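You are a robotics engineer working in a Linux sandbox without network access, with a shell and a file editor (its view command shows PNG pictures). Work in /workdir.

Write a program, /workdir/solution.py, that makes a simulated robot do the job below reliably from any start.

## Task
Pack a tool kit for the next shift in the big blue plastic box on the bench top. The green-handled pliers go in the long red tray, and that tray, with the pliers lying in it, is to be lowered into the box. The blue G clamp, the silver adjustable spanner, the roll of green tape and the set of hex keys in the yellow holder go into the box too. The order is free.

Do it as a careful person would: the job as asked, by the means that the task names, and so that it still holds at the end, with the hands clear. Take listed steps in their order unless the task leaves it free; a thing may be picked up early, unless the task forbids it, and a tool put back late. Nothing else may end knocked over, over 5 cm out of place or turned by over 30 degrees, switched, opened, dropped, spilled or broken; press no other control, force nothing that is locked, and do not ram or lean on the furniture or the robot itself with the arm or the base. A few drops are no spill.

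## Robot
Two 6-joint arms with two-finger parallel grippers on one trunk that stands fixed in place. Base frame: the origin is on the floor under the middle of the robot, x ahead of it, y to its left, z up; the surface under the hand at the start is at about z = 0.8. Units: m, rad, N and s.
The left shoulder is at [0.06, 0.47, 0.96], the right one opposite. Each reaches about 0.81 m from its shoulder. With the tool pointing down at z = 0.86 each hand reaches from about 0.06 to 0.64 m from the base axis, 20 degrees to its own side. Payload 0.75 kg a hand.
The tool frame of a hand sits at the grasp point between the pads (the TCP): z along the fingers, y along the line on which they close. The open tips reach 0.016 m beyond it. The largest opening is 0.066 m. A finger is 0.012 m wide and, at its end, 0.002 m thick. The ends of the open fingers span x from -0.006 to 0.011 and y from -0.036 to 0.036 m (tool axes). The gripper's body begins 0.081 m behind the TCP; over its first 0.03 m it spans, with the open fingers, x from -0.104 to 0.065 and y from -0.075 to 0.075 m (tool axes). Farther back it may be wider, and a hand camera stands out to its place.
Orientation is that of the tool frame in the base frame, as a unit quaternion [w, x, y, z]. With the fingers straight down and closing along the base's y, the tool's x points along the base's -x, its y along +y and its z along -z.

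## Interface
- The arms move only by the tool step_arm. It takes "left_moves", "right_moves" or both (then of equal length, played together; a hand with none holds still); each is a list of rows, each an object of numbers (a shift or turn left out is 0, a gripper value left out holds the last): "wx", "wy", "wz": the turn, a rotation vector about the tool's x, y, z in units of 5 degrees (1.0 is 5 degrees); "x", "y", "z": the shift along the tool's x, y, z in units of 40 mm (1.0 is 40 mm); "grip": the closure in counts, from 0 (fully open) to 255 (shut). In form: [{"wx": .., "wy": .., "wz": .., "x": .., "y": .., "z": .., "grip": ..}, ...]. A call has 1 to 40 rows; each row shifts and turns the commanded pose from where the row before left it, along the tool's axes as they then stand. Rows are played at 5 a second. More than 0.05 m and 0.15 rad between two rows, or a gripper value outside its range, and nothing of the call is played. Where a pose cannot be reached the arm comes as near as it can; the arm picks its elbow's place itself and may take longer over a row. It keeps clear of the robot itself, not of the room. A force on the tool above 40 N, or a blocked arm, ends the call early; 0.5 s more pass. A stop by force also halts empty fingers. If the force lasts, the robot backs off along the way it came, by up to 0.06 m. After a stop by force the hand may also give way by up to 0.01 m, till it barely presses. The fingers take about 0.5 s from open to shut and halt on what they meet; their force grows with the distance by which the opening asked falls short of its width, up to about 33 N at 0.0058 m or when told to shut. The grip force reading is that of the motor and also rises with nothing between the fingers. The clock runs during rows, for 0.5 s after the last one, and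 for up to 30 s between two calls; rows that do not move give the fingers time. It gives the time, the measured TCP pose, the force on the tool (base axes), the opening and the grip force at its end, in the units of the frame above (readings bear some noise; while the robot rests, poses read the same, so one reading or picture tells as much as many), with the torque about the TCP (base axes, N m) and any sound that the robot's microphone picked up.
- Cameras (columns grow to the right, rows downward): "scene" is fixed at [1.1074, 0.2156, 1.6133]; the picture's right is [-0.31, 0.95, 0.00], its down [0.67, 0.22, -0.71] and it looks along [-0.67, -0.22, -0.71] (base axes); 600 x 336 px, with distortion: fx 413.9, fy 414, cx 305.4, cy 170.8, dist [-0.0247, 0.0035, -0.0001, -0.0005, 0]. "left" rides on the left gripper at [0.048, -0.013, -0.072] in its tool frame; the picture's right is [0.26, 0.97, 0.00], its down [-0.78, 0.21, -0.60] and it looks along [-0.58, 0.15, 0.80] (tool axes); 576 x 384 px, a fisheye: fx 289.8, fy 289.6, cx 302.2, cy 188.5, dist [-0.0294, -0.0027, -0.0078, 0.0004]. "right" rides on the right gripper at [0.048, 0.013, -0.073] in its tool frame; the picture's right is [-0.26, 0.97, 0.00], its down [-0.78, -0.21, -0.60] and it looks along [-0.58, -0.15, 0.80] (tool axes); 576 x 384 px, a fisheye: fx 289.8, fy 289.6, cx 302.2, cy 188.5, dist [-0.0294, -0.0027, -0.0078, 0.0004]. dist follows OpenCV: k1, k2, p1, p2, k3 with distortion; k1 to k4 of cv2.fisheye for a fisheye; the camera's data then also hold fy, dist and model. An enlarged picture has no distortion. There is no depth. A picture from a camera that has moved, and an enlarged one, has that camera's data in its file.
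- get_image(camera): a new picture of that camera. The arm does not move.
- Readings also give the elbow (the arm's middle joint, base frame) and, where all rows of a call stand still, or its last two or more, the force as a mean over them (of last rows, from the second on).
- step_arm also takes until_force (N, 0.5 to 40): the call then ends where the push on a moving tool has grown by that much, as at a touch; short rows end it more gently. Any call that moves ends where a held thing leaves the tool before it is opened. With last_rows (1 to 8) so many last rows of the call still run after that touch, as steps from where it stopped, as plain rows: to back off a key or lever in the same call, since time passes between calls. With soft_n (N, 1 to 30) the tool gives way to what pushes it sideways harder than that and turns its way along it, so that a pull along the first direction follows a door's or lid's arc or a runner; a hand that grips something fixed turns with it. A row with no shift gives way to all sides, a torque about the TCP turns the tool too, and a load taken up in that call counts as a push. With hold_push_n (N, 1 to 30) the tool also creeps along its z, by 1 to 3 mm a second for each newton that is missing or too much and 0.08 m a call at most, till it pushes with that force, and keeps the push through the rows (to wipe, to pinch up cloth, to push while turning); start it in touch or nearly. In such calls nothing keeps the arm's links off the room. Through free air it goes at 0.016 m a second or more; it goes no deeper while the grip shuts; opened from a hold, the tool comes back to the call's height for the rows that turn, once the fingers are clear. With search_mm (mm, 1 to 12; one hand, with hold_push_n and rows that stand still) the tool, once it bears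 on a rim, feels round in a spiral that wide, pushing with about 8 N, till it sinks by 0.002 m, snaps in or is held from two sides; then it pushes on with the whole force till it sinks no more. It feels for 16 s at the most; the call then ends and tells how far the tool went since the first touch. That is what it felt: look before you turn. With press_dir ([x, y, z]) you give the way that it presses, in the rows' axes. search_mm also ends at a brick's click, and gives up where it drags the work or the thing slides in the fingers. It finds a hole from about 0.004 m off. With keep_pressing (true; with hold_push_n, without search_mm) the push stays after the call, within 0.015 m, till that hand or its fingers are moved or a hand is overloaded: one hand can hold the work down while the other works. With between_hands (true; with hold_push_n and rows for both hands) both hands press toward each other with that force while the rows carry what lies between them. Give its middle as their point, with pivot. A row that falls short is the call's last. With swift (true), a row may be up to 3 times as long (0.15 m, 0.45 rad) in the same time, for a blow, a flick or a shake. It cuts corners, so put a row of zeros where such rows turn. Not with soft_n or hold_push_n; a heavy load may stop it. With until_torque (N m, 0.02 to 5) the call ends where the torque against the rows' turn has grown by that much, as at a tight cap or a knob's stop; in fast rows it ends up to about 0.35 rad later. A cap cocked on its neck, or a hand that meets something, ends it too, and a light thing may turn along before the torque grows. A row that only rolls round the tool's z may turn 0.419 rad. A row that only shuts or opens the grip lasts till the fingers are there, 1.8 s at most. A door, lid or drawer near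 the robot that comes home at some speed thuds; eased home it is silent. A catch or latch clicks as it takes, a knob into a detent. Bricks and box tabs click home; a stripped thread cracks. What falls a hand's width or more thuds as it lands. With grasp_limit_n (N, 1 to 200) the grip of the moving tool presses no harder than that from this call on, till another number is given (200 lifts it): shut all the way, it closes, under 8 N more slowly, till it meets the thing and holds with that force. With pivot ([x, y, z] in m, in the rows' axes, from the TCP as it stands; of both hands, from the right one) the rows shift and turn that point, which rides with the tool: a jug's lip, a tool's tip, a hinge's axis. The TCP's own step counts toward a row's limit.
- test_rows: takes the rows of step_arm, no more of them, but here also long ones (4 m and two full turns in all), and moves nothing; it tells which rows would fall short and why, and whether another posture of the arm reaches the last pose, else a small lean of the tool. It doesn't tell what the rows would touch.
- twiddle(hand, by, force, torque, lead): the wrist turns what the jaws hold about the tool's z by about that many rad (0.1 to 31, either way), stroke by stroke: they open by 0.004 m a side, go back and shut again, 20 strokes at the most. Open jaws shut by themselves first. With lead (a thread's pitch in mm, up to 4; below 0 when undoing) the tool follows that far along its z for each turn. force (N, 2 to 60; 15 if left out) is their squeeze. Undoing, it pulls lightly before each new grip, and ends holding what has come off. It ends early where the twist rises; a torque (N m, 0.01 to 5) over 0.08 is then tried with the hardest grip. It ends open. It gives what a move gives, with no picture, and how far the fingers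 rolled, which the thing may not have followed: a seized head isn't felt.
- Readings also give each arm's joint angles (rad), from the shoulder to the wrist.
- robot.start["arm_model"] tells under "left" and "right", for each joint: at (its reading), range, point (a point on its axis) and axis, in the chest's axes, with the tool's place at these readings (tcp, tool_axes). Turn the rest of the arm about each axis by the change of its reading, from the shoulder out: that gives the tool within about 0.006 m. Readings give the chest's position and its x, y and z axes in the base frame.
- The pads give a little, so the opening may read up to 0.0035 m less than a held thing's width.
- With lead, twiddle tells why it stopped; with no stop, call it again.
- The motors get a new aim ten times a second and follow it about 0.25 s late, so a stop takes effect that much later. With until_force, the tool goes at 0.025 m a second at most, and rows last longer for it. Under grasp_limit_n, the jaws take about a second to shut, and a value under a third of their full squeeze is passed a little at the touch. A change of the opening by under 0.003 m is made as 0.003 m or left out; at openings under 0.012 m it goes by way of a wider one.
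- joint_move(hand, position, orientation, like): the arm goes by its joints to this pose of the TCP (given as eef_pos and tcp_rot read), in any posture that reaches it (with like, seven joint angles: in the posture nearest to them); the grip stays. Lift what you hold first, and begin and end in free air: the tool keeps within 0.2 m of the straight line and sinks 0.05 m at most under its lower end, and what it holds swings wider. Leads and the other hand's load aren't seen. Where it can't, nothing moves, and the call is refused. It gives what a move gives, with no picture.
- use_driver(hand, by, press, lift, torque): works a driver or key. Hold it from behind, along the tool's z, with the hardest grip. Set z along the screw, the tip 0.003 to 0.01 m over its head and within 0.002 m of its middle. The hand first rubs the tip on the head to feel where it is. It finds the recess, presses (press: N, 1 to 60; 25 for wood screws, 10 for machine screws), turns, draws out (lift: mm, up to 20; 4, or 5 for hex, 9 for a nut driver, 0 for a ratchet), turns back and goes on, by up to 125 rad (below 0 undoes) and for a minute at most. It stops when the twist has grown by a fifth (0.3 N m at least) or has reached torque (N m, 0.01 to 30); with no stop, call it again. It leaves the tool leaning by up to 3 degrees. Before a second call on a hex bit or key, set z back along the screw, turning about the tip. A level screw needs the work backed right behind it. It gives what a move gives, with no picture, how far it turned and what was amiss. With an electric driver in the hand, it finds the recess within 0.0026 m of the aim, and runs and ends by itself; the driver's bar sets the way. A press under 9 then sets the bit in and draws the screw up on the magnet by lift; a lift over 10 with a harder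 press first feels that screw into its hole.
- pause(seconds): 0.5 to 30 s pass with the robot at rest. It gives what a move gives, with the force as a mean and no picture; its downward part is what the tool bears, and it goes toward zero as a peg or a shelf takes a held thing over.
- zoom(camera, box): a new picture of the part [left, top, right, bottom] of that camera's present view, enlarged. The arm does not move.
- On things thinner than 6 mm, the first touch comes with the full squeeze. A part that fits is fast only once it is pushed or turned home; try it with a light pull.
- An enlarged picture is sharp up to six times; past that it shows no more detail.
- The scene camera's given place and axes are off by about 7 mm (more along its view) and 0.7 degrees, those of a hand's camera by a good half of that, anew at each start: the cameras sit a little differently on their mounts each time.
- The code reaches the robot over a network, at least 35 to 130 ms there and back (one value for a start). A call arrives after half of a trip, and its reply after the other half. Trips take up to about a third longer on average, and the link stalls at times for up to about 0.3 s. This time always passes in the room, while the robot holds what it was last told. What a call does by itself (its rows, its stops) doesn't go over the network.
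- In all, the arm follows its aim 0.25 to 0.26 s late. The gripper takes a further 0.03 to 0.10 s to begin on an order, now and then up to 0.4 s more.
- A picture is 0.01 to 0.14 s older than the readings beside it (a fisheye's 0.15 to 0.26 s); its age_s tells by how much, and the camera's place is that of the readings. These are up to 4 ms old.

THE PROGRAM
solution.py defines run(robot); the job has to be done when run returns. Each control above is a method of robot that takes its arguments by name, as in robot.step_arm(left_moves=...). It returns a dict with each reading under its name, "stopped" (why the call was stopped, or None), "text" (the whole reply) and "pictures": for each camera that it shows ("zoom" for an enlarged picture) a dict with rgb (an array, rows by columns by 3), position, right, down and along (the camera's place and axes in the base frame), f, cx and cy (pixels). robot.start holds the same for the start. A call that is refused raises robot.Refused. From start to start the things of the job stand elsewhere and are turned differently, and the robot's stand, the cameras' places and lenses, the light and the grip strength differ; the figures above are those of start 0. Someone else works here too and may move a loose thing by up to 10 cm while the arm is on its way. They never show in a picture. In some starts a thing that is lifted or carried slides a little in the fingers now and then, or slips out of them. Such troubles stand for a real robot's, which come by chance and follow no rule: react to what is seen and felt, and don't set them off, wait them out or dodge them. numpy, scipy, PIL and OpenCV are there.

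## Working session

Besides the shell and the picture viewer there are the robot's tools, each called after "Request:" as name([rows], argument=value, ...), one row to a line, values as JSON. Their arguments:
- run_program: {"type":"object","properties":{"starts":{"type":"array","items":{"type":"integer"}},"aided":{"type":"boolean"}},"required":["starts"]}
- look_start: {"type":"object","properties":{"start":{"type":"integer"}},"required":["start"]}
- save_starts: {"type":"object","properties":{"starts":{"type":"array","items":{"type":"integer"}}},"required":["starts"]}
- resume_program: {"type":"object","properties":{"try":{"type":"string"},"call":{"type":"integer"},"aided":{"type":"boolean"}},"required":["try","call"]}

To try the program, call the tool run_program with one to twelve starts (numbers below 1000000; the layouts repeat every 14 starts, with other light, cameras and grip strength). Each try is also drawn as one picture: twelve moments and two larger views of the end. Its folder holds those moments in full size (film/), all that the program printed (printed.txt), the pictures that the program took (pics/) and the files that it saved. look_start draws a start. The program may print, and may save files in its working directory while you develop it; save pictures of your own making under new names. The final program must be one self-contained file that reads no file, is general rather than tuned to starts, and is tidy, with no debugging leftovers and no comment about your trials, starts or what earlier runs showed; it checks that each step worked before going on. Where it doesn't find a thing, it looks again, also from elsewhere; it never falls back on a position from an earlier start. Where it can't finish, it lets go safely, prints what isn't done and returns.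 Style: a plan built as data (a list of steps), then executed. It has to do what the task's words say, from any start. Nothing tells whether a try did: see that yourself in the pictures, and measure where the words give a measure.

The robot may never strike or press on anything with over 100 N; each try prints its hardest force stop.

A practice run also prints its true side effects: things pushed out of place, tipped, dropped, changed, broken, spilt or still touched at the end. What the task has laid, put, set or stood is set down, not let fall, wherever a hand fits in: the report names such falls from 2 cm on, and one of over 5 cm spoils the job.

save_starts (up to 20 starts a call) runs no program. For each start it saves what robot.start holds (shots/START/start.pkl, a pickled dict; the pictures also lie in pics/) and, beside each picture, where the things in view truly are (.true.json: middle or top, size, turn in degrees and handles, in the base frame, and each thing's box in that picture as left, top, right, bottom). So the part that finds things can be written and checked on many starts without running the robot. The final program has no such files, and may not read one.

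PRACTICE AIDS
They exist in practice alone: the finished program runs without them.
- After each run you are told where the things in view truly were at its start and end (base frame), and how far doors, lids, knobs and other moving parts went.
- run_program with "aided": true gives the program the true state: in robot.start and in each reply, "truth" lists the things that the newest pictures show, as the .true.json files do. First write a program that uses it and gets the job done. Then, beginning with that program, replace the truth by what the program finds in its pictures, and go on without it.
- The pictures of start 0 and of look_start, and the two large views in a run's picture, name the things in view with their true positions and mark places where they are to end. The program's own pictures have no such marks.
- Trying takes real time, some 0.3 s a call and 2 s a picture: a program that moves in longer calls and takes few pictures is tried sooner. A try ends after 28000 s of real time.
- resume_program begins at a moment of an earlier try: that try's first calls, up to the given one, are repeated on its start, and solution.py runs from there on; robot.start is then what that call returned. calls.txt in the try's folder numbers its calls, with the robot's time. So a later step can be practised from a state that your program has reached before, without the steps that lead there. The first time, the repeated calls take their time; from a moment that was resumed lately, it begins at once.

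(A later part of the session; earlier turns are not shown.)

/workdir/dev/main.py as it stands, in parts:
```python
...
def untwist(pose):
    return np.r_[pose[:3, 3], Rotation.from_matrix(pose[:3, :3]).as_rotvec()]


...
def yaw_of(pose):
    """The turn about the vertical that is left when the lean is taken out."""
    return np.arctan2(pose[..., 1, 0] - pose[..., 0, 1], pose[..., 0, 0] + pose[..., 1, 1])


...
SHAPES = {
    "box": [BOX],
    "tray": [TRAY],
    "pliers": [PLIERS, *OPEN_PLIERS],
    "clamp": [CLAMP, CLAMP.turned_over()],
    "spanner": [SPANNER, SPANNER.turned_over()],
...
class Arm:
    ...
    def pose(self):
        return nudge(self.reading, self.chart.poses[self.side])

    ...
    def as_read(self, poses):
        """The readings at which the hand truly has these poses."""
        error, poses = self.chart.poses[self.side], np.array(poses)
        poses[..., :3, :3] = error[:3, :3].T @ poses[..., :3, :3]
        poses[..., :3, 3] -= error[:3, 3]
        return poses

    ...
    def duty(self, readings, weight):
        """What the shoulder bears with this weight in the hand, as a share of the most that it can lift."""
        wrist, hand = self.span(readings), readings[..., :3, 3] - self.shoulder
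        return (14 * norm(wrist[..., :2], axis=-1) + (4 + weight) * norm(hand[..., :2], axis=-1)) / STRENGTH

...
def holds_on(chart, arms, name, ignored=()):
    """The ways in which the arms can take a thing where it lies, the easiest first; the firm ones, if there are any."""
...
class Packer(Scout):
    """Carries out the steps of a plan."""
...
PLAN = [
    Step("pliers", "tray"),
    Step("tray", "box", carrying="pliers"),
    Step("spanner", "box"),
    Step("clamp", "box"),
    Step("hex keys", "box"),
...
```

```bash
cd /workdir/dev; sed -n 296,395p p2.py; cat sm.sh; cat mk.sh; cat devlog.py; cat x1.py
```

```text
    def strain(self, poses, weight=0.0):
        """How hard these poses are on the arm's reach, its strength and its wrist; infinite if out of range."""
        readings = self.as_read(poses)
        length = norm(self.span(readings), axis=-1)
        *_, roll, pitch, yaw = np.moveaxis(self.joints(readings), -1, 0)
        bent = np.arccos(-np.sin(pitch))
        turned = np.abs(yaw) + 0.5 * np.abs(roll)
        cost = 5 * ramp(length, 0.515, REACH) ** 4 + ramp(turned, 60 * DEG, 140 * DEG) ** 2 + ramp(bent, 1.8, 2.1)
        cost += 6 * ramp(self.duty(readings, weight), 0.93, 1) ** 2
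        possible = (0.17 < length) & (length < REACH) & (turned < 140 * DEG) & (0.4 < bent) & (bent < 2.1)
        return np.where(possible, cost, np.inf)

    def drawn_in(self, pose, reach, span=None):
        """The pose, moved level toward the shoulder as far as this reach asks."""
        span = self.span(self.as_read(pose)) if span is None else span
        excess = max(0, 1 - np.sqrt(max(reach ** 2 - span[2] ** 2, 0)) / norm(span[:2]))
        return shift(*(-excess * span[:2])) @ pose

    def line(self, start, goal, pace):
        """Readings from start to goal: straight, and turning the way that the wrist allows."""
        ends = []
        for reading in (start, goal):
            heading = np.arctan2(*self.span(reading)[1::-1])
            yaw = heading + wrap(yaw_of(reading) - heading)
            ends.append(np.r_[untwist(frame(turn([0, 0, -yaw]) @ reading[:3, :3], reading[:3, 3])), yaw])
        change = ends[1] - ends[0]
        count = int(max(norm(change[:3]) / pace, norm(change[3:]) / (4 * pace))) + 1
        between = [ends[0] + change * share for share in np.arange(1, count + 1) / count]
        between = [frame(turn([0, 0, p[6]]) @ turn(p[3:6]), p[:3]) for p in between]
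        reach = np.clip(max(norm(self.span(start)), norm(self.span(goal))), EASY_REACH, REACH + 0.003)
        return [self.drawn_in(reading, reach, self.span(reading)) for reading in between]

    def play(self, rows):
        """Play rows; gives why they were stopped, if they were."""
        for first in range(0, len(rows), 40):
            before = self.reading
            reply = self.link.call("step_arm", **{self.side + "_moves": rows[first:first + 40]})
            moved = untwist(inv(before) @ self.reading)
            self.chart.loosen(self.side, spread(3, 3, 3, 1.3, 1.3, 1.3) * (norm(moved[:3]) / 0.3 + norm(moved[3:]) / 1.5))
            if reply["stopped"]:
                return reply["stopped"]
        return None

    def aims(self, path):
        """The commands that lead the soft joints along a path of readings, beginning with the present one."""
        weight = np.array([0, 0, -self.load.weight if self.load else 0])
        idle = [IDLE + self.torques(reading, weight, np.cross(weight, WRIST * reading[:3, 2])) for reading in path]
        joints = self.joints(np.array(path))
        shares = [(self.effort - idle[0]) / self.friction(path[0])]
        limits = np.clip(shares[0], -1.5, -0.95), np.clip(shares[0], 0.95, 1.5)
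        for change in np.diff(joints, axis=0):
            shares.append(np.clip(shares[-1] + 600 * change, *limits))
        return joints + GIVE * (np.array(idle) + np.array(shares) * [self.friction(reading) for reading in path])

    def move(self, goal, pace):
        """Go to a pose in a straight line, slowly where the arm is stretched; gives why it was stopped, if it was."""
        aims, rows = self.aims([self.reading] + self.line(self.reading, self.as_read(goal), pace)), []
        for before, after in zip(aims, aims[1:]):
            step = untwist(UPRIGHT @ inv(self.reading_at(before)) @ self.reading_at(after) @ UPRIGHT)
            swing = np.abs(after - before)[1:3].max() / np.interp(after[2], (0.75, 1.0), (0.025, 0.12))
            parts = int(max(norm(step[:3]) / 0.045, norm(step[3:]) / 0.14, swing)) + 1
            rows += [dict(zip(ROW_KEYS, (step / parts / ROW_UNITS).tolist()))] * parts
        stopped = self.play(rows + [{}] * 2)
        self.check_grip()
        return stopped

    def check_grip(self):
        if self.load and self.read("width") < 0.4 * self.load.width:
            raise Trouble(f"the {self.unload(LEVEL)} slipped out of the fingers")

    def unload(self, covariance):
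        """Put the load on the map as lying under the hand; gives its name."""
        load, chart, self.load = self.load, self.chart, None
        lying = self.pose @ inv(load.holds()[1].pose)
        lying[2, 3] = BENCH
        lying = flat(*lying[:2, 3], yaw_of(lying), chart.level(load.hold.name, lying))
        chart.put(load.hold.name, load.hold.shape, lying, covariance)
        for name, (shape, pose) in load.contents.items():
            chart.put(name, shape, lying @ pose, covariance)
        return load.hold.name

    def go(self, goal, pace=0.03):
        """Go to a pose in free air; with the arm stretched, its own friction may stop it on the way."""
        for slower in (1, 2, 3):
            stopped = self.move(goal, pace / slower)
            if not stopped:
                return
            if norm(self.span(self.reading)) < STRETCHED:
                break
        raise Trouble(f"the {self.side} arm was stopped: {stopped}")

    def soft_step(self, pose):
        """A step down that the joints can take up without pressing hard; they give more the farther out the hand is."""
        return max(0.075 * norm(self.span(self.as_read(pose))[:2]) ** 2, 0.005)

    def lower(self, goal):
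        """Go down to a pose in short steps, until the hand bears on something; gives how much is left."""
        for reading in self.line(self.reading, self.as_read(goal), self.soft_step(goal)):
            self.go(nudge(reading, self.chart.poses[self.side]), 0.01)
# sm.sh RUN [from to]
awk -v a=${2:-0} -v b=${3:-99999} '{t=substr($0,2,6)+0} t>=a&&t<=b' /workdir/runs/$1/log.txt | sed "s/'hardest press[^']*',\? \?//" | grep -v "TEXT \[\]" | grep "FLOOR\|PICK\|held\|TROUBLE\|STOP\|REVIEW\|ASIDE\|END\|TEXT\|Error\|grip 255" | sed 's/armerr.*//; s/stopped in //; s/the force on the tool //; s/world.*|/w/; s/(the readings.*//; s/; the commanded.*//; s/  */ /g' | cut -c1-125
cd /workdir/dev; cat p1.py p2.py p3.py > main.py; python -c "import devlog"
cat > ../solution.py <<'X'
import sys; sys.path.insert(0,'/workdir/dev')
from devlog import run
X
"""Development harness: logs what main.py does, with overlays, and compares with the truth when aided."""
import sys,time,os,pickle,traceback
import numpy as np, cv2
import main as M
from numpy.linalg import inv,norm
np.set_printoptions(suppress=True,linewidth=200,precision=1)
NAMES={'parts tote':'box','pin tray':'tray','pliers':'pliers','g clamp':'clamp','adjustable spanner':'spanner','insulating tape':'tape','hex key set':'hex keys','oil bottle':'bottle'}
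S=dict(n=0,truth={},t=0,views=[],job=None,calls=0)
F=None
def log(*a):
    print(f"[{S['t']:6.1f}]",*a,file=F,flush=True)
def p6(T):
    yaw=M.yaw_of(T); lean=M.untwist(M.frame(M.turn([0,0,-yaw])@T[:3,:3]))[3:5]
    return '(%.1f %.1f %.1f | %.1f %.1f yaw %.1f)'%(*(T[:3,3]*1000),*np.degrees(lean),np.degrees(yaw))
def wrap(obj,name,after=None,before=None):
    f=getattr(obj,name)
    def g(*a,**k):
        if before: before(*a,**k)
        r=f(*a,**k)
        if after: after(r,*a,**k)
        return r
    setattr(obj,name,g)
def flush():
    for v in S['views']:
        cv2.imwrite(f'ov/{v.number:03d}.jpg',v.draw,[cv2.IMWRITE_JPEG_QUALITY,88])
    S['views']=S['views'][-6:]
def draw(view,colour,contour,m,label,col):
    if not hasattr(view,'draw'): return
    eye=inv(m.pose)[:3,3]; pts,ways=contour(eye,max(.003,5*norm(eye)/view.f))
    uv=view.pixels(M.apply(m.pose,pts))
    for u in uv:
        if np.isfinite(u).all() and abs(u).max()<2000: cv2.circle(view.draw,(int(round(u[0])),int(round(u[1]))),1,col,-1)
    c=np.clip(np.median(uv,0),[0,12],[480,370]); cv2.putText(view.draw,label,(int(c[0]),int(c[1])),0,.4,col,1)
def install(robot):
    global F
    F=open('log.txt','w'); os.makedirs('ov',exist_ok=True); os.makedirs('shots',exist_ok=True)
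    def truth(r):
        for t in r.get('truth') or []:
            if t['name'] in NAMES: S['truth'][NAMES[t['name']]]=t
    truth(robot.start)
    def view_init(r,v,pic,*a,**k):
        v.number=S['n']; S['n']+=1; v.draw=np.ascontiguousarray(pic['rgb'][...,::-1]); S['views'].append(v)
        cv2.putText(v.draw,str(v.number),(4,16),0,.6,(0,255,255),2)
    wrap(M.View,'__init__',view_init)
    def called(r,link,control,**k):
        S['t']=r.get('t',S['t']); truth(r); S['calls']+=1
        if control=='step_arm':
            for side in M.SIDES:
                rows=k.get(side+'_moves')
                if rows:
                    o={a:b for a,b in k.items() if 'moves' not in a}
                    S['line']=f"   #{S['calls']} {side[0]}{len(rows)} F {np.array(r[side+'_contact_force']).round().astype(int)} w {r[side+'_width']*1000:.1f}"+(' STOP '+r['stopped'].replace('the force on the tool changed by as much as was asked; the commanded pose now lies on the row','').replace("'s line, as far along as the tool got",'guard') if r['stopped'] else '')
                    if 'grip' in rows[0]: log(S['line'],'grip %.0f'%rows[0]['grip'],'gf %.1f'%r[side+'_gripper_force'])
            extra=[l for l in r['text'].split('\n') if l and not l.startswith(('t:','left_','right_','chest','left joints','right joints'))]
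            extra=[l for l in extra if 'as was asked' not in l and 'stops so far' not in l and 'passed its limit' not in l and 'hardest press' not in l]
            if extra: log('   TEXT',extra)
    wrap(M.Link,'call',called)
    def moved(r,arm,goal,*a,**k):
        poses=[goal]
        d=M.untwist(inv(poses[-1])@arm.pose)
        log(S['line'],f"-> {p6(poses[-1])} miss {(arm.pose[:3,3]-poses[-1][:3,3])*1000} {np.degrees(norm(d[3:])):.1f} L{1000*norm(arm.span(arm.reading)):.0f} b{arm.burden(-1):.1f}/{arm.burden(1):.1f}"+(f" D{100*arm.duty(arm.reading,M.WEIGHTS[arm.load.hold.name]):.0f}" if arm.load else ''))
    wrap(M.Arm,'move',moved)
    fit=M.fit
    def fit2(view,colour,contour,*a,**k):
        m=fit(view,colour,contour,*a,**k); S['last']=(view,colour,contour,m); return m
    M.fit=fit2
    def err(chart,name):
        t=S['truth'].get(name)
        if not t: return ''
        P=chart.poses[name]; c=P[:3,3]+(P[:3,1]*-.0075 if name=='pliers' else 0); per=chart.shapes[name].period
        return 'err %s yaw %.1f'%((c-[*t['centre'][:2],t['foot_top_z'][0]])*1000,np.degrees(M.wrap(M.yaw_of(P)-np.radians(t['yaw']),per)) if per else 0)
    def tracked(r,chart,shot,name):
        m=r[0]
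        if m.in_view>.1:
            draw(*S['last'][:3],m,f'{name} {m.support:.2f}',(0,255,0) if r[1] else (0,0,255))
            log(f"  v{shot.view.number} {shot.sensor} track {name} {m.support:.2f}/{m.in_view:.2f} {'ok' if r[1] else 'FAIL'} {p6(chart.poses[name])} {err(chart,name)}")
    wrap(M.Map,'track',tracked)
    def sought(r,chart,shot,name,area):
        log(f"  v{shot.view.number} {shot.sensor} seek {name}",[f'{m.support:.2f}/{m.in_view:.2f}@{((chart.camera(shot)@m.pose)[:2,3]*1000).round()}' for s,m in r[:3]])
        for s,m in r[:1]: draw(shot.view,s.colour,s.contour,m,f'{name}? {m.score:.2f}',(255,0,255))
    wrap(M.Map,'seek',sought)
    wrap(M.Map,'adopt',lambda r,chart,shot,name,*a:log(f"  v{shot.view.number} adopt {name} {p6(chart.poses[name])} {err(chart,name)}"))
    def shot_done(r,job,*a,**k):
        if r is None: return
        v=r.view; e=cv2.Canny((v.blind*255).astype(np.uint8),50,100)>0; v.draw[e]=(255,255,0)
        loads={a.side:(a.load.hold.name,a.load.pose,M.SHAPES[a.load.hold.name].index(a.load.hold.shape),a.read('width')) for a in job.arms if a.load}
        pickle.dump(dict(pic=v.picture,white=v.white,blind=np.packbits(v.blind>0),sensor=r.sensor,anchor=r.anchor,mount=r.mount,poses=job.chart.poses,cov=job.chart.covariance,shapes={n:M.SHAPES[n].index(s) for n,s in job.chart.shapes.items()},loads=loads,truth=dict(S['truth']),widths={a.side:a.read('width') for a in job.arms}),open(f'shots/{v.number:03d}.pkl','wb'))
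        flush()
    wrap(M.Scout,'hand_shot',shot_done); wrap(M.Scout,'scene_shot',shot_done)
    def loaded(m,job,arm,view):
        draw(*S['last'][:3],m,f'held {m.support:.2f}',(0,255,255))
        log(f"  v{view.number} held {m.support:.2f}/{m.in_view:.2f} in hand {p6(inv(arm.load.pose))} world {p6(arm.pose@inv(arm.load.pose))}")
    wrap(M.Scout,'measure_load',loaded)
    wrap(M.Packer,'grasp',before=lambda job,h:log(f"PICK {h.name} {h.arm.side} cost {h.cost:.2f} hand {p6(h.pose)} armerr {np.degrees(M.untwist(job.chart.poses[h.arm.side])[3:])} {job.chart.poses[h.arm.side][:3,3]*1000}"))
    wrap(M.Arm,'feel_floor',lambda r,arm,pose:log('  FLOOR dz %.1f b %.1f'%(1000*(arm.chart.poses[arm.side][2,3]-S['z']),arm.burden(-1))),before=lambda arm,pose:S.update(z=arm.chart.poses[arm.side][2,3]))
    wrap(M.Packer,'lay',before=lambda job,*a:log("LAY"))
    wrap(M.Packer,'choose',lambda r,job,step,holds,later:log("CHOSE",step.thing,holds.index(r[0]),p6(r[1]),'L %.0f'%(1000*norm(r[0].arm.span(r[0].arm.as_read(M.shift(z=.14)@job.chart.poses[step.holder]@r[1]@r[0].pose))))))
    wrap(M,'place_aside',lambda r,chart,holds:log('ASIDE',holds[0].name,r and p6(r[1])))
    wrap(M.Packer,'review',before=lambda job:log("REVIEW"))
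    wrap(M.Scout,'find',before=lambda job,n:log("FIND",n,'cpu %.0f'%time.process_time()))
    wrap(M.Trouble,'__init__',before=lambda t,*a:log("TROUBLE",*a))
def run(robot):
    install(robot)
    try: M.run(robot)
    except Exception:
        traceback.print_exc(); log(traceback.format_exc())
    flush(); log('END cpu %.0f calls %d views %d'%(time.process_time(),S['calls'],S['n']))
import pickle,sys,glob
from main import *
np.set_printoptions(suppress=True,precision=1,linewidth=200)
run=sys.argv[1]
for n in map(int,sys.argv[2:]):
    d=pickle.load(open(f'../runs/{run}/shots/{n:03d}.pkl','rb'))
    c=Map(); c.poses=d['poses']; c.covariance=d['cov']; c.shapes={k:SHAPES[k][v] for k,v in d['shapes'].items()}
    v=View(d['pic'],d['white']); v.blind=np.unpackbits(d['blind'])[:v.blind.size].reshape(v.blind.shape).astype(np.float32)
    s=Shot(v,d['sensor'],d['anchor'],d['mount']); S=d['sensor']
    print(n,'before',c.poses[S][:3,3]*1000,np.degrees(untwist(c.poses[S])[3:]),'sd',np.sqrt(np.diag(c.covariance))[c.slots[S]]*[1000,1000,1000,57,57,57],'mount',d['mount'][:3,3]*1000,'shape',d['shapes']['spanner'])
    before=c.poses['spanner']; cam=c.camera(s); c.loosen('spanner',spread(4,4,0,0,0,3))
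    m,t=c.track(s,'spanner')
    print('  seen-exp',untwist(inv(before)@cam@m.pose)*[1000,1000,1000,57,57,57],'noise',np.sqrt(np.diag(m.noise))*[1000,1000,1000,57,57,57],'eye',inv(m.pose)[:3,3]*1000)
    print('  after',c.poses[S][:3,3]*1000,np.degrees(untwist(c.poses[S])[3:]),t)
    im=cv2.resize(d['pic']['rgb'][...,::-1],None,fx=2,fy=2,interpolation=cv2.INTER_CUBIC)
    for P,col in ((inv(cam)@before,(0,0,255)),(m.pose,(0,255,0))):
        pts,_=c.shapes['spanner'].contour(inv(P)[:3,3],.003)
        for u in v.pixels(apply(P,pts)): cv2.circle(im,(int(2*u[0]+.5),int(2*u[1]+.5)),1,col,-1)
    cv2.imwrite('t.png',im[:450,350:900])
```

```bash
cd /workdir/dev; sh sm.sh 029_start29 | head -150; ls ../runs | tail -30
```

```text
[ 43.1] ASIDE tray (499.2 386.7 800.2 | 0.0 0.0 yaw -158.3)
[ 43.1] PICK tray left cost 0.28 hand (-13.0 -31.0 19.0 | 0.0 0.0 yaw 180.0) 
[ 74.2] FLOOR dz -3.9 b -7.8
[ 78.1] #38 l2 F [-13 2 1] w 2.3 grip 255 gf 21.5
[ 81.5] v16 held 1.00/0.14 in hand (-13.7 -30.2 -22.6 | -2.9 -0.4 yaw 180.0) w -2.5 -0.5 yaw 172.3)
[ 102.1] PICK pliers left cost 0.00 hand (7.0 0.0 19.0 | 0.0 0.0 yaw 180.0) 
[ 153.5] FLOOR dz -0.5 b -8.3
[ 157.3] #99 l2 F [-4 2 1] w 47.4 grip 255 gf 21.4
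[ 160.6] v22 held 0.93/0.88 in hand (6.7 -0.0 -19.0 | -0.6 -0.9 yaw -178.8) w -1.1 -1.5 yaw 179.9)
[ 164.8] v23 held 0.93/0.89 in hand (6.3 0.0 -19.3 | -0.9 -0.9 yaw -178.7) w -1.2 -1.6 yaw -179.9)
[ 170.7] v25 held 0.94/0.88 in hand (6.1 0.1 -20.0 | -0.8 -0.4 yaw -178.8) w -1.4 -13.3 yaw -158.5)
[ 181.4] v26 held 0.93/0.89 in hand (6.6 -0.0 -19.4 | -0.2 -1.4 yaw -178.7) w -0.6 -13.7 yaw -160.8)
[ 190.6] v27 held 0.93/0.90 in hand (6.9 0.1 -19.7 | -0.5 -1.6 yaw -178.7) w -0.9 -14.1 yaw -159.6)
[ 195.0] v28 held 0.94/0.88 in hand (7.0 0.0 -18.1 | -1.2 0.1 yaw -178.6) w -1.8 -12.6 yaw -159.7)
[ 207.4] PICK tray left cost 2.81 hand (15.5 -31.0 19.1 | 0.0 10.0 yaw 180.0) 
[ 239.6] FLOOR dz -3.3 b -8.1
[ 243.3] #161 l2 F [ 8 -1 -2] w 2.3 grip 255 gf 21.4
[ 246.8] v34 held 1.00/0.15 in hand (19.3 -29.9 -20.4 | -3.5 9.9 yaw -179.7) w -3.2 0.9 yaw -156.9)
[ 250.8] v35 held 1.00/0.15 in hand (19.3 -30.0 -20.4 | -3.5 9.8 yaw -179.8) w -3.2 0.8 yaw -156.9)
[ 264.6] v37 held 1.00/0.15 in hand (19.2 -29.9 -20.4 | -3.5 9.7 yaw -179.8) w -3.0 -0.3 yaw 14.6)
[ 276.2] v38 held 1.00/0.15 in hand (19.2 -30.0 -20.5 | -3.5 9.5 yaw -179.8) w -2.9 -0.3 yaw 14.5)
[ 282.2] v39 held 1.00/0.15 in hand (19.3 -29.9 -20.2 | -3.2 9.9 yaw -179.7) w -3.1 -0.0 yaw 14.5)
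[ 309.4] PICK spanner right cost 0.24 hand (6.9 1.0 18.7 | 0.0 -18.0 yaw 180.0) 
[ 344.9] FLOOR dz -1.9 b -9.9
[ 347.5] #230 r2 F [-2 -3 0] w 21.2 grip 255 gf 22.0
[ 351.0] v47 held 0.94/0.48 in hand (1.3 1.1 -20.9 | -0.7 -18.9 yaw 179.7) w -1.1 -0.8 yaw 156.2)
[ 355.0] v48 held 0.95/0.48 in hand (1.2 1.3 -20.4 | -0.9 -19.0 yaw 179.5) w -1.2 -1.0 yaw 156.4)
[ 362.8] v50 held 0.89/0.51 in hand (1.5 -0.0 -22.0 | 0.4 -18.1 yaw 179.9) w 1.1 -0.5 yaw 179.3)
[ 372.8] v51 held 0.85/0.50 in hand (1.7 0.3 -22.6 | 0.2 -18.0 yaw -179.5) w 0.4 -0.4 yaw 179.9)
[ 378.8] v52 held 0.89/0.48 in hand (0.8 0.9 -20.2 | 0.6 -18.6 yaw 179.5) w 0.3 -1.0 yaw 178.4)
[ 392.2] ASIDE clamp (445.6 -272.7 800.1 | -0.3 0.1 yaw -35.6)
[ 392.2] PICK clamp right cost 0.66 hand (-36.0 3.6 18.9 | 0.0 -25.0 yaw 90.0) 
[ 425.8] FLOOR dz 0.4 b -5.0
[ 429.6] #289 r2 F [0 1 5] w 21.9 grip 255 gf 22.0
[ 433.0] v58 held 0.96/0.60 in hand (-16.4 -31.1 -27.1 | -29.0 14.4 yaw -94.5) w -5.2 16.0 yaw -6.6)
[ 457.3] PICK clamp right cost 1.73 hand (11.7 37.3 20.7 | 7.5 -25.1 yaw 1.8) 
[ 489.4] FLOOR dz 0.5 b -4.0
[ 493.1] #333 r2 F [ 5 6 -1] w 21.4 grip 255 gf 21.7
[ 496.5] v64 held 0.93/0.63 in hand (-18.5 -40.0 -8.9 | -7.1 24.1 yaw 1.4) w -2.0 -1.1 yaw -32.3)
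[ 500.6] v65 held 0.92/0.63 in hand (-18.4 -40.0 -8.9 | -7.4 24.0 yaw 1.4) w -2.0 -1.2 yaw -32.2)
[ 505.0] TEXT ['row 14 (right hand): the held thing left the tool
[ 505.0] TROUBLE the clamp slipped out of the fingers
[ 523.4] PICK clamp left cost 14.34 hand (-34.3 -5.2 20.6 | -7.7 -18.1 yaw -91.3) 
[ 552.0] TROUBLE the clamp is no longer where it was
[ 582.7] PICK clamp left cost 15.14 hand (-34.3 -2.2 20.5 | -7.1 -32.1 yaw -92.3) 
[ 622.1] FLOOR dz 5.7 b -3.2
[ 624.6] #399 l2 F [-3 5 2] w 20.9 grip 255 gf 22.3
[ 628.2] v78 held 0.80/0.33 in hand (-9.7 36.3 -11.6 | 21.7 1.4 yaw 89.8) w 3.1 10.1 yaw 9.0)
[ 629.6] #403 l23 F [ 0 1 -2] w 19.8 STOP row 2 (left hand): passed its limit at 40 N 
[ 631.0] #404 l26 F [-21 27 -5] w 19.6 STOP row 4 (left hand): passed its limit at 40 N 
[ 632.5] #405 l35 F [-20 25 -4] w 19.6 STOP row 5 (left hand): passed its limit at 40 N 
[ 632.5] TROUBLE the left arm was stopped: row 5 (left hand): passed its limit at 40 N 
[ 634.0] #406 l22 F [-4 5 -1] w 19.6 STOP row 5 (left hand): passed its limit at 40 N 
[ 635.7] #407 l26 F [-1 2 0] w 19.6 STOP row 5 (left hand): passed its limit at 40 N 
[ 637.2] #408 l34 F [-8 9 -2] w 19.6 STOP row 5 (left hand): passed its limit at 40 N 
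[ 637.2] TROUBLE the left arm was stopped: row 5 (left hand): passed its limit at 40 N 
[ 657.3] PICK hex keys left cost 21.87 hand (22.8 3.3 25.8 | -15.0 -25.3 yaw -3.6) 
[ 686.6] FLOOR dz -0.8 b -6.8
[ 690.5] #442 l2 F [ 0 -1 -2] w 37.3 grip 255 gf 21.9
[ 693.9] v84 held 1.00/0.42 in hand (-30.7 0.3 -20.4 | 3.4 18.0 yaw 1.3) w -12.0 -8.2 yaw -0.5)
[ 700.1] v85 held 0.79/0.42 in hand (-30.7 -2.6 -13.5 | 5.5 25.5 yaw 4.6) w -11.4 -0.2 yaw 1.7)
[ 707.7] v87 held 1.00/0.43 in hand (-30.7 0.2 -21.3 | 2.2 16.2 yaw 0.9) w -12.7 -8.8 yaw -92.7)
[ 720.5] v88 held 1.00/0.42 in hand (-30.3 0.3 -21.5 | 2.2 16.0 yaw 0.8) w -13.1 -9.1 yaw -90.3)
[ 726.7] v89 held 1.00/0.43 in hand (-31.3 0.3 -16.8 | 1.6 25.6 yaw 0.1) w -12.9 -1.0 yaw -92.9)
[ 746.2] PICK tape right cost 4.43 hand (6.6 -23.9 19.1 | 0.0 -44.0 yaw 30.0) 
[ 772.3] FLOOR dz -5.7 b -4.4
[ 776.9] #497 r2 F [-16 -6 6] w 17.0 grip 255 gf 22.5
[ 780.6] v95 held 1.00/0.38 in hand (-14.9 21.7 -19.3 | -19.8 35.1 yaw -27.7) w 0.8 -4.2 yaw 8.0)
[ 785.9] v96 held 1.00/0.37 in hand (-14.9 21.8 -19.2 | -19.6 35.0 yaw -27.4) w 1.2 -4.7 yaw 8.2)
[ 793.4] v98 held 1.00/0.38 in hand (-14.7 21.9 -19.5 | -18.7 34.6 yaw -26.7) w 0.4 -4.3 yaw 44.8)
[ 804.6] v99 held 0.86/0.39 in hand (-13.8 22.2 -20.6 | -16.8 32.9 yaw -24.8) w 2.2 -7.1 yaw 46.5)
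[ 811.9] v100 held 0.70/0.44 in hand (-13.3 19.6 -24.4 | -20.9 32.3 yaw -22.2) w -3.0 -8.5 yaw 44.9)
[ 822.0] REVIEW
[ 969.2] PICK clamp left cost 11.14 hand (-36.0 1.0 18.5 | 0.0 -38.0 yaw 90.0) 
[ 989.4] TROUBLE the clamp is no longer where it was
[1257.4] TROUBLE the clamp cannot be found
[1376.7] PICK clamp left cost 11.39 hand (-34.3 1.0 20.1 | 6.8 -38.1 yaw 92.8) 
[1395.3] TROUBLE the clamp is no longer where it was
[1401.1] REVIEW
[1675.5] TROUBLE the clamp cannot be found
[1700.8] TROUBLE the clamp cannot be reached
[1952.8] TROUBLE the clamp cannot be reached
[1952.8] REVIEW
[1956.7] END cpu 439 calls 1041 views 269
021_start17
021_start18
021_start19
021_start22
021_start23
021_start24
022_start15
023_start15
024_start24
025_start24
026_start24
027_start27
027_start29
027_start31
027_start32
027_start33
027_start36
027_start38
027_start39
028_start29
029_start29
029_start30
029_start32
029_start34
029_start35
029_start41
029_start43
029_start46
029_start47
029_start52
```

```bash
cd /workdir/dev; cat lg.sh; sh lg.sh 029_start29 500 660 | cut -c1-200; ls ../runs/029_start29
```

```text
# lg.sh RUN from to [pattern to drop]
awk -v a=$2 -v b=$3 '{t=substr($0,2,6)+0} t>=a&&t<=b' /workdir/runs/$1/log.txt | grep -v "hardest press.*N.\]$\|stops so far\|${4:-track\|seek}" | sed 's/stopped in //; s/the force on the tool //; s/(the readings.*measured one//; s/ (right hand)//; s/ (left hand)//' | cut -c1-175
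[ 500.6]   v65 held 0.92/0.63 in hand (-18.4 -40.0 -8.9 | -7.4 24.0 yaw 1.4) world (447.8 -274.2 958.9 | -2.0 -1.2 yaw -32.2)
[ 500.6] LAY
[ 500.6] CHOSE clamp 1 (-36.0 -132.0 5.0 | 0.0 0.0 yaw 0.0) L 531
[ 505.0]    TEXT ['row 14: the held thing left the tool; the commanded pose is now the measured one']
[ 505.0] TROUBLE the clamp slipped out of the fingers
[ 506.4]    #341 r2 F [6 7 4] w 66.0 grip 0 gf 0.0
[ 506.4] FIND clamp cpu 93
[ 509.2]    #342 r11 F [-1  0 -8] w 66.0 -> (364.8 -107.6 993.0 | 0.0 0.0 yaw 49.9) miss [-0.5  1.   2.5] 0.5 L522 b10.9/-1.5
[ 515.3]    #345 r7 F [-14 -13  -6] w 66.0 -> (397.5 -121.4 993.0 | 0.0 0.0 yaw 84.3) miss [-1.9 -0.5 -2.5] 0.2 L533 b0.4/-11.9
[ 522.3]    #348 r12 F [-11 -16  -7] w 66.0 -> (345.6 -77.8 993.0 | 0.0 0.0 yaw 15.6) miss [ 2.8 -0.9 -0.8] 0.4 L538 b0.4/-11.9
[ 523.4]   v68 adopt clamp (407.2 -56.1 806.2 | 0.1 0.0 yaw 10.5) err [-1.8  6.9 16.2] yaw 0.5
[ 523.4] CHOSE clamp 1 (-24.0 -12.0 5.0 | 0.0 0.0 yaw 0.0) L 538
[ 523.4] PICK clamp left cost 14.34 hand (-34.3 -5.2 20.6 | -7.7 -18.1 yaw -91.3) armerr [ 2.6 -5.5 -0.4] [ 1.3 -1.4 -0.8]
[ 528.2]    #351 l2 F [-3  1 -4] w 49.7 grip 62 gf 0.1
[ 531.9]    #352 r15 F [10  4  4] w 66.0 -> (279.9 -400.2 1070.0 | 0.0 0.0 yaw 0.0) miss [-4.8  0.   0.9] 1.2 L378 b12.7/-3.5
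[ 537.1]    #353 l23 F [-15  20  -6] w 49.7 -> (341.8 -22.8 978.0 | -7.7 -17.9 yaw -80.7) miss [ 0.3  0.8 -7.6] 1.3 L560 b0.4/-11.7
[ 540.8]    #357 l4 F [ 16 -22   2] w 49.7 -> (335.1 -14.9 978.0 | -7.8 -17.9 yaw -80.9) miss [-0.6  0.  -1.6] 0.3 L558 b12.7/0.6
[ 542.7]    #358 l6 F [-15  19  -2] w 49.7 -> (342.5 -25.3 954.8 | -7.9 -18.1 yaw -80.9) miss [ 0.2 -0.1 -0.3] 0.3 L564 b0.1/-11.9
[ 544.3]    #359 l5 F [-16  20  -2] w 49.7 -> (350.6 -35.7 933.1 | -7.8 -18.1 yaw -80.9) miss [ 0.4 -0.  -0.3] 0.4 L570 b0.0/-11.9
[ 546.4]    #360 l7 F [-17  22  -2] w 49.7 -> (358.6 -46.2 911.5 | -7.8 -18.0 yaw -80.9) miss [ 0.5 -0.2  0.4] 0.3 L577 b0.1/-11.8
[ 548.6]    #361 l8 F [-20  25  -3] w 49.7 -> (366.7 -56.6 889.8 | -7.8 -18.0 yaw -80.9) miss [ 0.3 -0.8  1.5] 0.4 L585 b0.1/-11.6
[ 550.9]    #362 l8 F [-20  26  -2] w 49.7 -> (372.9 -64.7 868.1 | -7.8 -17.9 yaw -80.9) miss [ 1.  -1.   0.6] 0.2 L592 b0.2/-11.6
[ 552.0] TROUBLE the clamp is no longer where it was
[ 559.4]    #365 l23 F [ 15 -19   1] w 49.7 -> (335.1 -16.2 978.0 | -7.5 -17.8 yaw -80.6) miss [-0.7  0.4  2.4] 0.3 L559 b12.5/0.4
[ 560.7]    #366 l2 F [ 18 -22   3] w 65.5 grip 0 gf 0.1
[ 560.7] FIND clamp cpu 104
[ 565.1]    #367 l19 F [12 -5  5] w 65.5 -> (280.1 399.8 1070.0 | 0.0 0.0 yaw 0.0) miss [-3.7  0.9  2.5] 1.1 L398 b14.5/-1.0
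[ 568.6]    #368 r14 F [-12 -15  -6] w 66.0 -> (368.9 -102.2 993.0 | 0.0 0.0 yaw 50.0) miss [ 0.4 -0.4 -6.5] 0.8 L530 b0.9/-11.4
[ 574.6]    #371 r8 F [-12 -12  -3] w 66.0 -> (401.6 -115.9 993.0 | 0.0 0.0 yaw 84.4) miss [-2.   0.8 -1.2] 0.3 L535 b0.5/-11.8
[ 581.5]    #374 r13 F [-11 -16  -6] w 66.0 -> (349.7 -72.4 993.0 | 0.0 0.0 yaw 15.6) miss [ 1.  -0.8  1.2] 0.3 L542 b0.1/-12.1
[ 582.7]   v74 adopt clamp (406.8 -55.6 811.1 | 11.8 1.0 yaw 10.2) err [-2.2  7.4 21.1] yaw 0.2
[ 582.7] CHOSE clamp 3 (-24.0 -12.0 5.0 | 0.0 0.0 yaw 0.0) L 512
[ 582.7] PICK clamp left cost 15.14 hand (-34.3 -2.2 20.5 | -7.1 -32.1 yaw -92.3) armerr [ 0.7 -4.9  2.1] [-5.3 -4.6 -2.4]
[ 588.2]    #377 l2 F [ 4 -2 -2] w 49.7 grip 62 gf 0.2
[ 592.0]    #378 r15 F [10  5  4] w 66.0 -> (279.9 -400.2 1070.0 | 0.0 0.0 yaw 0.0) miss [-1.1  0.8 -3. ] 1.3 L378 b12.6/-3.5
[ 597.1]    #379 l22 F [-15  20  -6] w 49.7 -> (339.5 -21.5 978.0 | -8.5 -20.4 yaw -80.9) miss [-0.8  0.6 -8.3] 1.2 L560 b0.0/-12.0
[ 600.7]    #383 l4 F [ 5 -6 -5] w 49.7 -> (335.9 -16.3 978.0 | -8.4 -19.6 yaw -80.6) miss [-0.1 -0.8 -0.8] 0.4 L560 b13.0/0.9
[ 602.7]    #384 l7 F [-14  19  -2] w 49.7 -> (343.7 -27.2 956.3 | -8.5 -19.8 yaw -80.9) miss [-1.1  0.5 -0.5] 0.4 L565 b0.2/-11.8
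[ 604.4]    #385 l5 F [-12  15   0] w 49.7 -> (351.6 -37.3 935.4 | -8.5 -19.7 yaw -80.9) miss [ 0.3 -1.   0.6] 0.3 L571 b0.1/-11.8
[ 606.4]    #386 l7 F [-17  22  -2] w 49.7 -> (359.5 -47.4 914.5 | -8.5 -19.7 yaw -80.8) miss [-0.2  0.   0.8] 0.1 L577 b0.4/-11.5
[ 608.8]    #387 l8 F [-14  18  -1] w 49.7 -> (367.3 -57.5 893.7 | -8.5 -19.6 yaw -80.7) miss [ 0.6 -0.8  0.8] 0.3 L587 b0.3/-11.5
[ 610.4]    #388 l5 F [-5  8  3] w 49.7 -> (373.5 -65.4 872.8 | -8.4 -19.6 yaw -80.6) miss [ 0.2 -0.9  0.8] 0.0 L592 b1.1/-10.6
[ 613.8]    #391 l5 F [ 24 -31  -2] w 49.7 -> (376.0 -67.9 862.7 | -8.2 -20.0 yaw -79.5) miss [ 0.1  0.5 -1.7] 0.2 L587 b13.1/1.3
[ 615.7]    #392 l6 F [ 3 -4  5] w 49.7 -> (376.1 -67.6 848.4 | -8.3 -20.0 yaw -79.5) miss [-0.4  2.  -2.4] 0.2 L584 b0.0/-11.7
[ 617.1]    #393 l4 F [-15  22   2] w 49.7 -> (376.0 -67.9 835.7 | -8.2 -20.0 yaw -79.5) miss [-0.1  1.7 -2.8] 0.7 L584 b-0.2/-11.9
[ 618.3]    #394 l2 F [-17  22   2] w 31.5 grip 133 gf 0.1
[ 619.6]    #395 l3 F [ 4 -5  6] w 31.5 -> (375.9 -68.4 829.9 | -8.2 -20.0 yaw -79.5) miss [-0.1 -0.8  1.2] 0.4 L583 b0.2/-11.6
[ 620.8]    #396 l3 F [-5  6  5] w 31.5 -> (375.9 -68.4 826.9 | -8.2 -20.0 yaw -79.5) miss [-0.4  0.6 -1.6] 0.3 L583 b0.2/-11.6
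[ 622.1]    #397 l3 F [-3  6  8] w 31.3 -> (375.9 -68.4 822.3 | -8.2 -20.0 yaw -79.5) miss [ 0.1 -0.1  2.6] 0.2 L583 b-3.2/-15.0
[ 622.1]   FLOOR dz 5.7 b -3.2
[ 623.4]    #398 l3 F [-2  5  4] w 31.5 -> (375.9 -68.4 831.5 | -8.2 -20.0 yaw -79.5) miss [ 0.3 -0.5 -1.1] 0.2 L583 b0.9/-10.9
[ 624.6]    #399 l2 F [-3  5  2] w 20.9 grip 255 gf 22.3
[ 627.1]    #400 l9 F [  8 -10 -17] w 19.8 -> (376.2 -69.1 870.4 | -8.1 -20.1 yaw -79.3) miss [ -2.4   4.1 -20.1] 2.0 L587 b21.2/9.5 D111
[ 628.2]   v78 held 0.80/0.33 in hand (-9.7 36.3 -11.6 | 21.7 1.4 yaw 89.8) world (406.2 -53.9 831.5 | 3.1 10.1 yaw 9.0)
[ 629.6]    #403 l23 F [ 0  1 -2] w 19.8 STOP row 2: passed its limit at 40 N  -> (334.3 -13.5 990.1 | -9.0 -18.3 yaw -78.9) miss [  39.2  -50.3 -140.3] 0.4 L587 b7.1/-4.7 D11
[ 631.0]    #404 l26 F [-21  27  -5] w 19.6 STOP row 4: passed its limit at 40 N  -> (334.3 -13.5 990.1 | -9.0 -18.3 yaw -78.9) miss [  37.1  -47.2 -140.5] 0.8 L585 b4.4/-7.4 
[ 632.5]    #405 l35 F [-20  25  -4] w 19.6 STOP row 5: passed its limit at 40 N  -> (334.3 -13.5 990.1 | -9.0 -18.3 yaw -78.9) miss [  34.2  -43.6 -138.8] 1.0 L581 b4.3/-7.5 
[ 632.5] TROUBLE the left arm was stopped: row 5: passed its limit at 40 N 
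[ 634.0]    #406 l22 F [-4  5 -1] w 19.6 STOP row 5: passed its limit at 40 N  -> (332.2 -9.9 991.0 | -9.2 -17.4 yaw -79.2) miss [  32.8  -42.3 -140.5] 1.0 L578 b4.8/-7.0 D108
[ 635.7]    #407 l26 F [-1  2  0] w 19.6 STOP row 5: passed its limit at 40 N  -> (332.2 -9.9 991.0 | -9.2 -17.4 yaw -79.2) miss [  30.1  -38.7 -139.8] 1.6 L576 b4.7/-7.1 D108
[ 637.2]    #408 l34 F [-8  9 -2] w 19.6 STOP row 5: passed its limit at 40 N  -> (332.2 -9.9 991.0 | -9.2 -17.4 yaw -79.2) miss [  29.1  -37.2 -139.1] 1.9 L576 b4.4/-7.4 D108
[ 637.2] TROUBLE the left arm was stopped: row 5: passed its limit at 40 N 
[ 638.9]    #409 l5 F [-2  4  8] w 19.3 -> (361.3 -47.1 831.8 | -10.2 -15.8 yaw -79.3) miss [ 2.5 -3.6 12.3] 1.2 L575 b-2.2/-14.0 D108
[ 640.8]    #410 l6 F [ 7 -7 18] w 19.3 -> (361.3 -47.1 811.7 | -10.2 -15.8 yaw -79.3) miss [ 4.6 -8.  32.2] 3.5 L572 b-12.5/-24.3 D108
[ 642.0]    #411 l2 F [-6  9 13] w 23.7 grip 161 gf 0.0
[ 644.7]    #412 l10 F [-1  0 -9] w 24.4 -> (365.9 -55.1 883.9 | -9.3 -19.1 yaw -79.3) miss [-1.   2.5 10.3] 1.9 L573 b12.3/0.5
[ 650.5]    #415 l13 F [ 15 -19   0] w 24.4 -> (342.0 -22.4 978.0 | -7.7 -20.2 yaw -80.3) miss [ 1.1 -0.7  1.3] 0.4 L561 b12.9/0.8
[ 651.7]    #416 l2 F [  8 -10  -2] w 66.0 grip 0 gf 0.0
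[ 651.7] FIND hex keys cpu 117
[ 656.1]    #417 l19 F [-24   4  -7] w 66.0 -> (528.7 325.6 993.0 | 0.0 0.0 yaw -16.9) miss [-3.8 -1.2 -1.4] 1.1 L557 b-0.1/-12.3
[ 657.3] CHOSE hex keys 0 (-84.0 0.0 5.0 | 0.0 0.0 yaw -90.0) L 529
[ 657.3] PICK hex keys left cost 21.87 hand (22.8 3.3 25.8 | -15.0 -25.3 yaw -3.6) armerr [ 4.4 -4.9  0.8] [-2.2  1.8 -0.6]
calls.txt
film
film.png
log.txt
ov
pics
printed.txt
shots
solution.py
```

```bash
cd /workdir/dev; cat tile.py; python - <<'X'
import cv2,numpy as np
ims=[cv2.resize(cv2.imread(f'../runs/029_start29/ov/{n:03d}.jpg'),(576,384)) for n in (66,67,68,70,71,74)]
cv2.imwrite('t.png',np.vstack([np.hstack(ims[:3]),np.hstack(ims[3:])]))
X
grep "v6[6-9] \|v7[0-8] " ../runs/029_start29/log.txt | grep "clamp" | cut -c1-190
```

```text
import sys,cv2,numpy as np
def tile(ims,cols,out,labels=None):
    ims=[cv2.imread(i) if isinstance(i,str) else i for i in ims]
    H=max(i.shape[0] for i in ims);W=max(i.shape[1] for i in ims)
    rows=(len(ims)+cols-1)//cols
    o=np.zeros((rows*H,cols*W,3),np.uint8)
    for k,i in enumerate(ims):
        r,c=divmod(k,cols); o[r*H:r*H+i.shape[0],c*W:c*W+i.shape[1]]=i
        if labels: cv2.putText(o,str(labels[k]),(c*W+4,r*H+16),0,.5,(0,255,255),1)
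    cv2.imwrite(out,o)
if __name__=='__main__':
    tile(sys.argv[3:],int(sys.argv[2]),sys.argv[1],[s.split('/')[-1] for s in sys.argv[3:]])
[ 510.4]   v66 right track clamp 0.34/0.61 FAIL (403.4 -61.7 806.2 | 0.0 0.0 yaw -0.5) err [-5.6  1.3 16.2] yaw -10.5
[ 510.4]   v66 right seek clamp ['0.63/0.76@[408. -54.]', '0.58/0.78@[407. -54.]', '0.56/0.77@[459. -44.]']
[ 516.4]   v67 right track clamp 0.35/0.47 FAIL (403.4 -61.7 806.2 | 0.0 0.0 yaw -0.5) err [-5.6  1.3 16.2] yaw -10.5
[ 516.4]   v67 right seek clamp ['0.73/0.45@[406. -57.]', '0.73/0.45@[406. -57.]', '0.69/0.46@[456. -48.]']
[ 523.4]   v68 right track clamp 0.32/0.64 FAIL (403.4 -61.7 806.2 | 0.0 0.0 yaw -0.5) err [-5.6  1.3 16.2] yaw -10.5
[ 523.4]   v68 right seek clamp ['0.72/0.77@[408. -56.]', '0.68/0.79@[460. -47.]', '0.68/0.79@[460. -47.]']
[ 523.4]   v68 adopt clamp (407.2 -56.1 806.2 | 0.1 0.0 yaw 10.5) err [-1.8  6.9 16.2] yaw 0.5
[ 537.1]   v69 scene track clamp 0.75/0.80 ok (407.3 -56.2 806.3 | 0.1 0.0 yaw 10.3) err [-1.7  6.8 16.3] yaw 0.3
[ 538.8]   v70 left track clamp 0.74/0.80 FAIL (407.4 -56.2 806.3 | 0.1 0.0 yaw 10.3) err [-1.6  6.8 16.3] yaw 0.3
[ 552.0]   v71 left track clamp 0.83/0.62 FAIL (407.4 -56.2 806.3 | 0.1 0.0 yaw 10.3) err [-1.6  6.8 16.3] yaw 0.3
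[ 552.0]   v71 left seek clamp ['0.60/0.59@[411. -59.]', '0.50/0.58@[462. -53.]', '0.52/0.56@[465. -54.]']
[ 569.7]   v72 right track clamp 0.44/0.77 FAIL (407.5 -56.2 806.3 | 0.1 0.0 yaw 10.4) err [-1.5  6.8 16.3] yaw 0.4
[ 569.7]   v72 right seek clamp ['0.56/0.78@[417. -50.]', '0.51/0.77@[459. -46.]', '0.51/0.77@[459. -46.]']
[ 575.8]   v73 right track clamp 0.45/0.61 FAIL (407.5 -56.2 806.3 | 0.1 0.0 yaw 10.3) err [-1.5  6.8 16.3] yaw 0.3
[ 575.8]   v73 right seek clamp ['0.63/0.55@[406. -57.]', '0.53/0.54@[456. -47.]', '0.53/0.55@[456. -47.]']
[ 582.7]   v74 right track clamp 0.68/0.80 FAIL (407.4 -56.2 806.2 | 0.1 0.1 yaw 10.3) err [-1.6  6.8 16.2] yaw 0.3
[ 582.7]   v74 right seek clamp ['0.74/0.81@[407. -56.]', '0.64/0.80@[407. -55.]', '0.59/0.83@[461. -47.]']
[ 582.7]   v74 adopt clamp (406.8 -55.6 811.1 | 11.8 1.0 yaw 10.2) err [-2.2  7.4 21.1] yaw 0.2
[ 597.1]   v75 scene track clamp 0.88/0.79 ok (407.2 -55.2 811.4 | 12.2 1.1 yaw 10.2) err [-1.8  7.8 21.4] yaw 0.2
[ 598.7]   v76 left track clamp 0.88/0.82 ok (407.1 -55.2 811.5 | 12.9 0.9 yaw 10.3) err [-1.9  7.8 21.5] yaw 0.3
[ 611.6]   v77 left track clamp 0.86/0.67 ok (407.8 -54.3 811.5 | 12.1 0.7 yaw 11.4) err [-1.2  8.7 21.5] yaw 1.4
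```

View /workdir/dev/t.png

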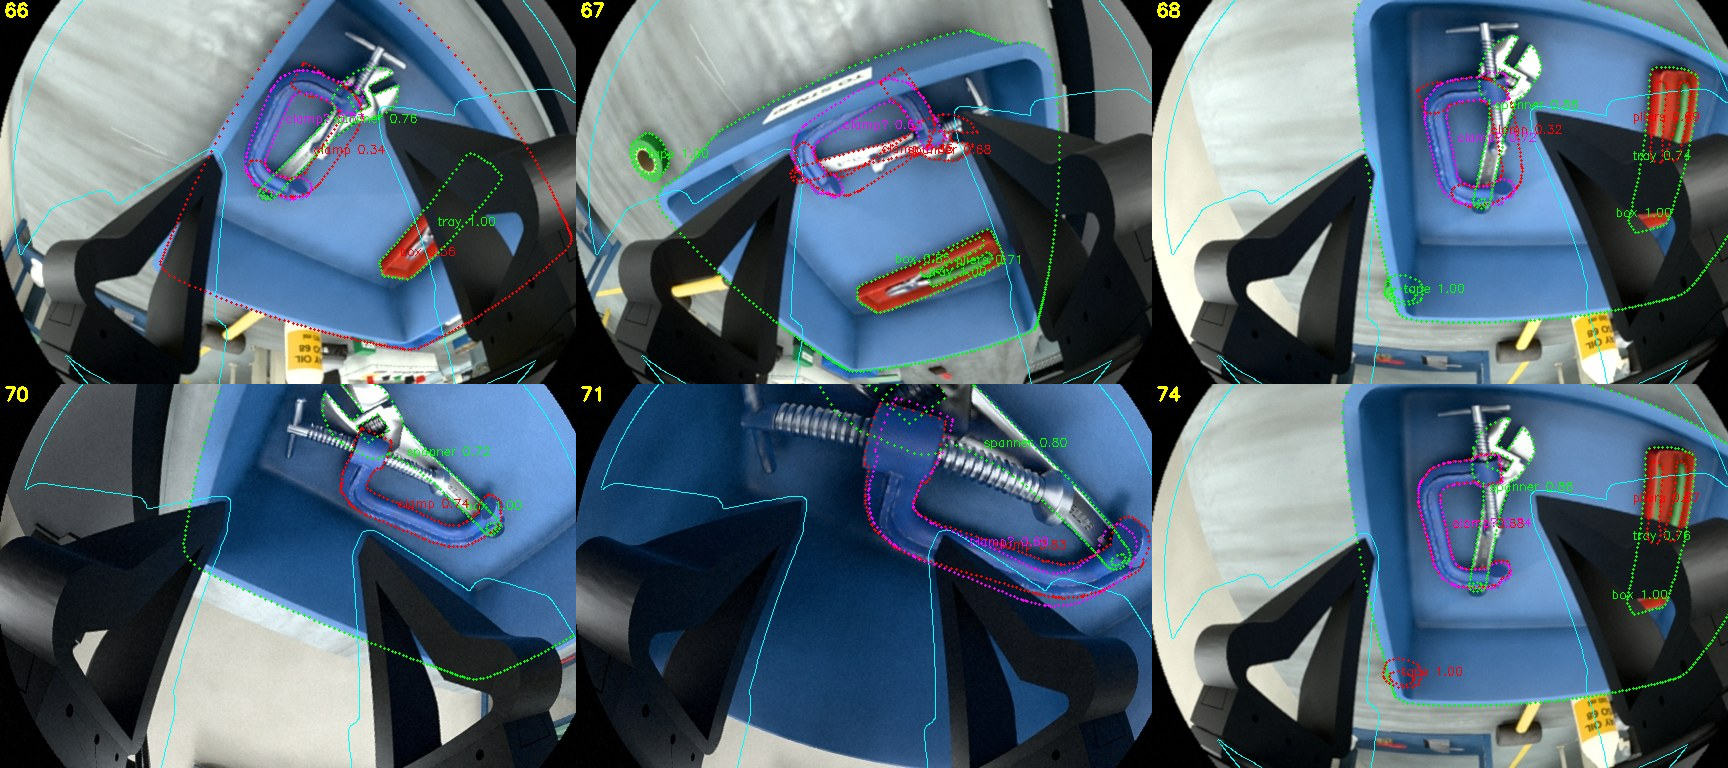

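```bash
cd /workdir/dev; cat resume.py; cat > x2.py <<'X'
import pickle,sys
from main import *
np.set_printoptions(suppress=True,precision=1,linewidth=200)
class R: pass
def load(run,n,start=29):
    d=pickle.load(open(f'../runs/{run}/shots/{n:03d}.pkl','rb'))
    r=R(); r.start=pickle.load(open(f'../shots/{start}/start.pkl','rb'))
    job=Packer(r,PLAN); c=job.chart
    c.poses=d['poses']; c.covariance=d['cov']; c.shapes={k:SHAPES[k][v] for k,v in d['shapes'].items()}
    return job,d
if __name__=='__main__':
    job,d=load('029_start29',76); c=job.chart
    print('box',c.poses['box'][:3,3],np.degrees(yaw_of(c.poses['box'])))
    for arm in job.arms:
        hs=holds_on(c,[arm],'clamp'); print(arm.side,len(hs))
        for h in hs[:5]: print('  ',round(h.cost,1),h.grip.firm,h.pose[:3,3]*1000,np.degrees(untwist(h.pose)[3:]),arm.duty(arm.as_read(c.poses['clamp']@h.pose),5))
        for ign in (['box'],['spanner']):
            hs=holds_on(c,[arm],'clamp',ign); print('  ignoring',ign,len(hs),[round(h.cost,1) for h in hs[:3]],hs[0].grip.firm if hs else None)
X
python x2.py
```

```text
"""Rebuild a Packer at a moment of an earlier try (hands empty)."""
import pickle,glob,numpy as np
import main as M, devlog
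from main import *
def rebuild(robot,run,view,start,made=()):
    class R:
        Refused=robot.Refused
        def __getattr__(s,k): return getattr(robot,k)
    r=R(); r.start=pickle.load(open(f'/workdir/shots/{start}/start.pkl','rb'))
    devlog.install(robot)
    job=Packer(r,PLAN); job.link.call('pause',seconds=.5)
    for f in sorted(glob.glob(f'/workdir/runs/{run}/shots/*.pkl')):
        if int(f[-7:-4])>view: break
        d=pickle.load(open(f,'rb'))
        for a in job.arms:
            if a.side==d['sensor']: a.mount=d['mount']; job.whites[a.side]=d['white']
    job.chart.poses=d['poses']; job.chart.covariance=d['cov']; job.chart.shapes={n:SHAPES[n][k] for n,k in d['shapes'].items()}
    job.made={s for s in PLAN if s.thing in made}
    return job
box [0.4 0.1 0.8] -0.6814185818996731
left 1
   13.0 False [-34.3  -1.   20.1] [-36.  -23.8 -88.9] 1.0875048135797702
  ignoring ['box'] 6 [np.float64(7.8), np.float64(8.6), np.float64(8.8)] False
  ignoring ['spanner'] 1 [np.float64(12.6)] False
right 2
   8.5 False [-34.3  -5.2  20.6] [-20.4  -7.9 -90.3] 0.980853738729682
   11.9 False [-34.3  -3.7  20.7] [-25.9 -13.5 -90. ] 1.0016245751527155
  ignoring ['box'] 26 [np.float64(0.1), np.float64(0.2), np.float64(0.4)] True
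  ignoring ['spanner'] 2 [np.float64(8.4), np.float64(11.8)] False
```

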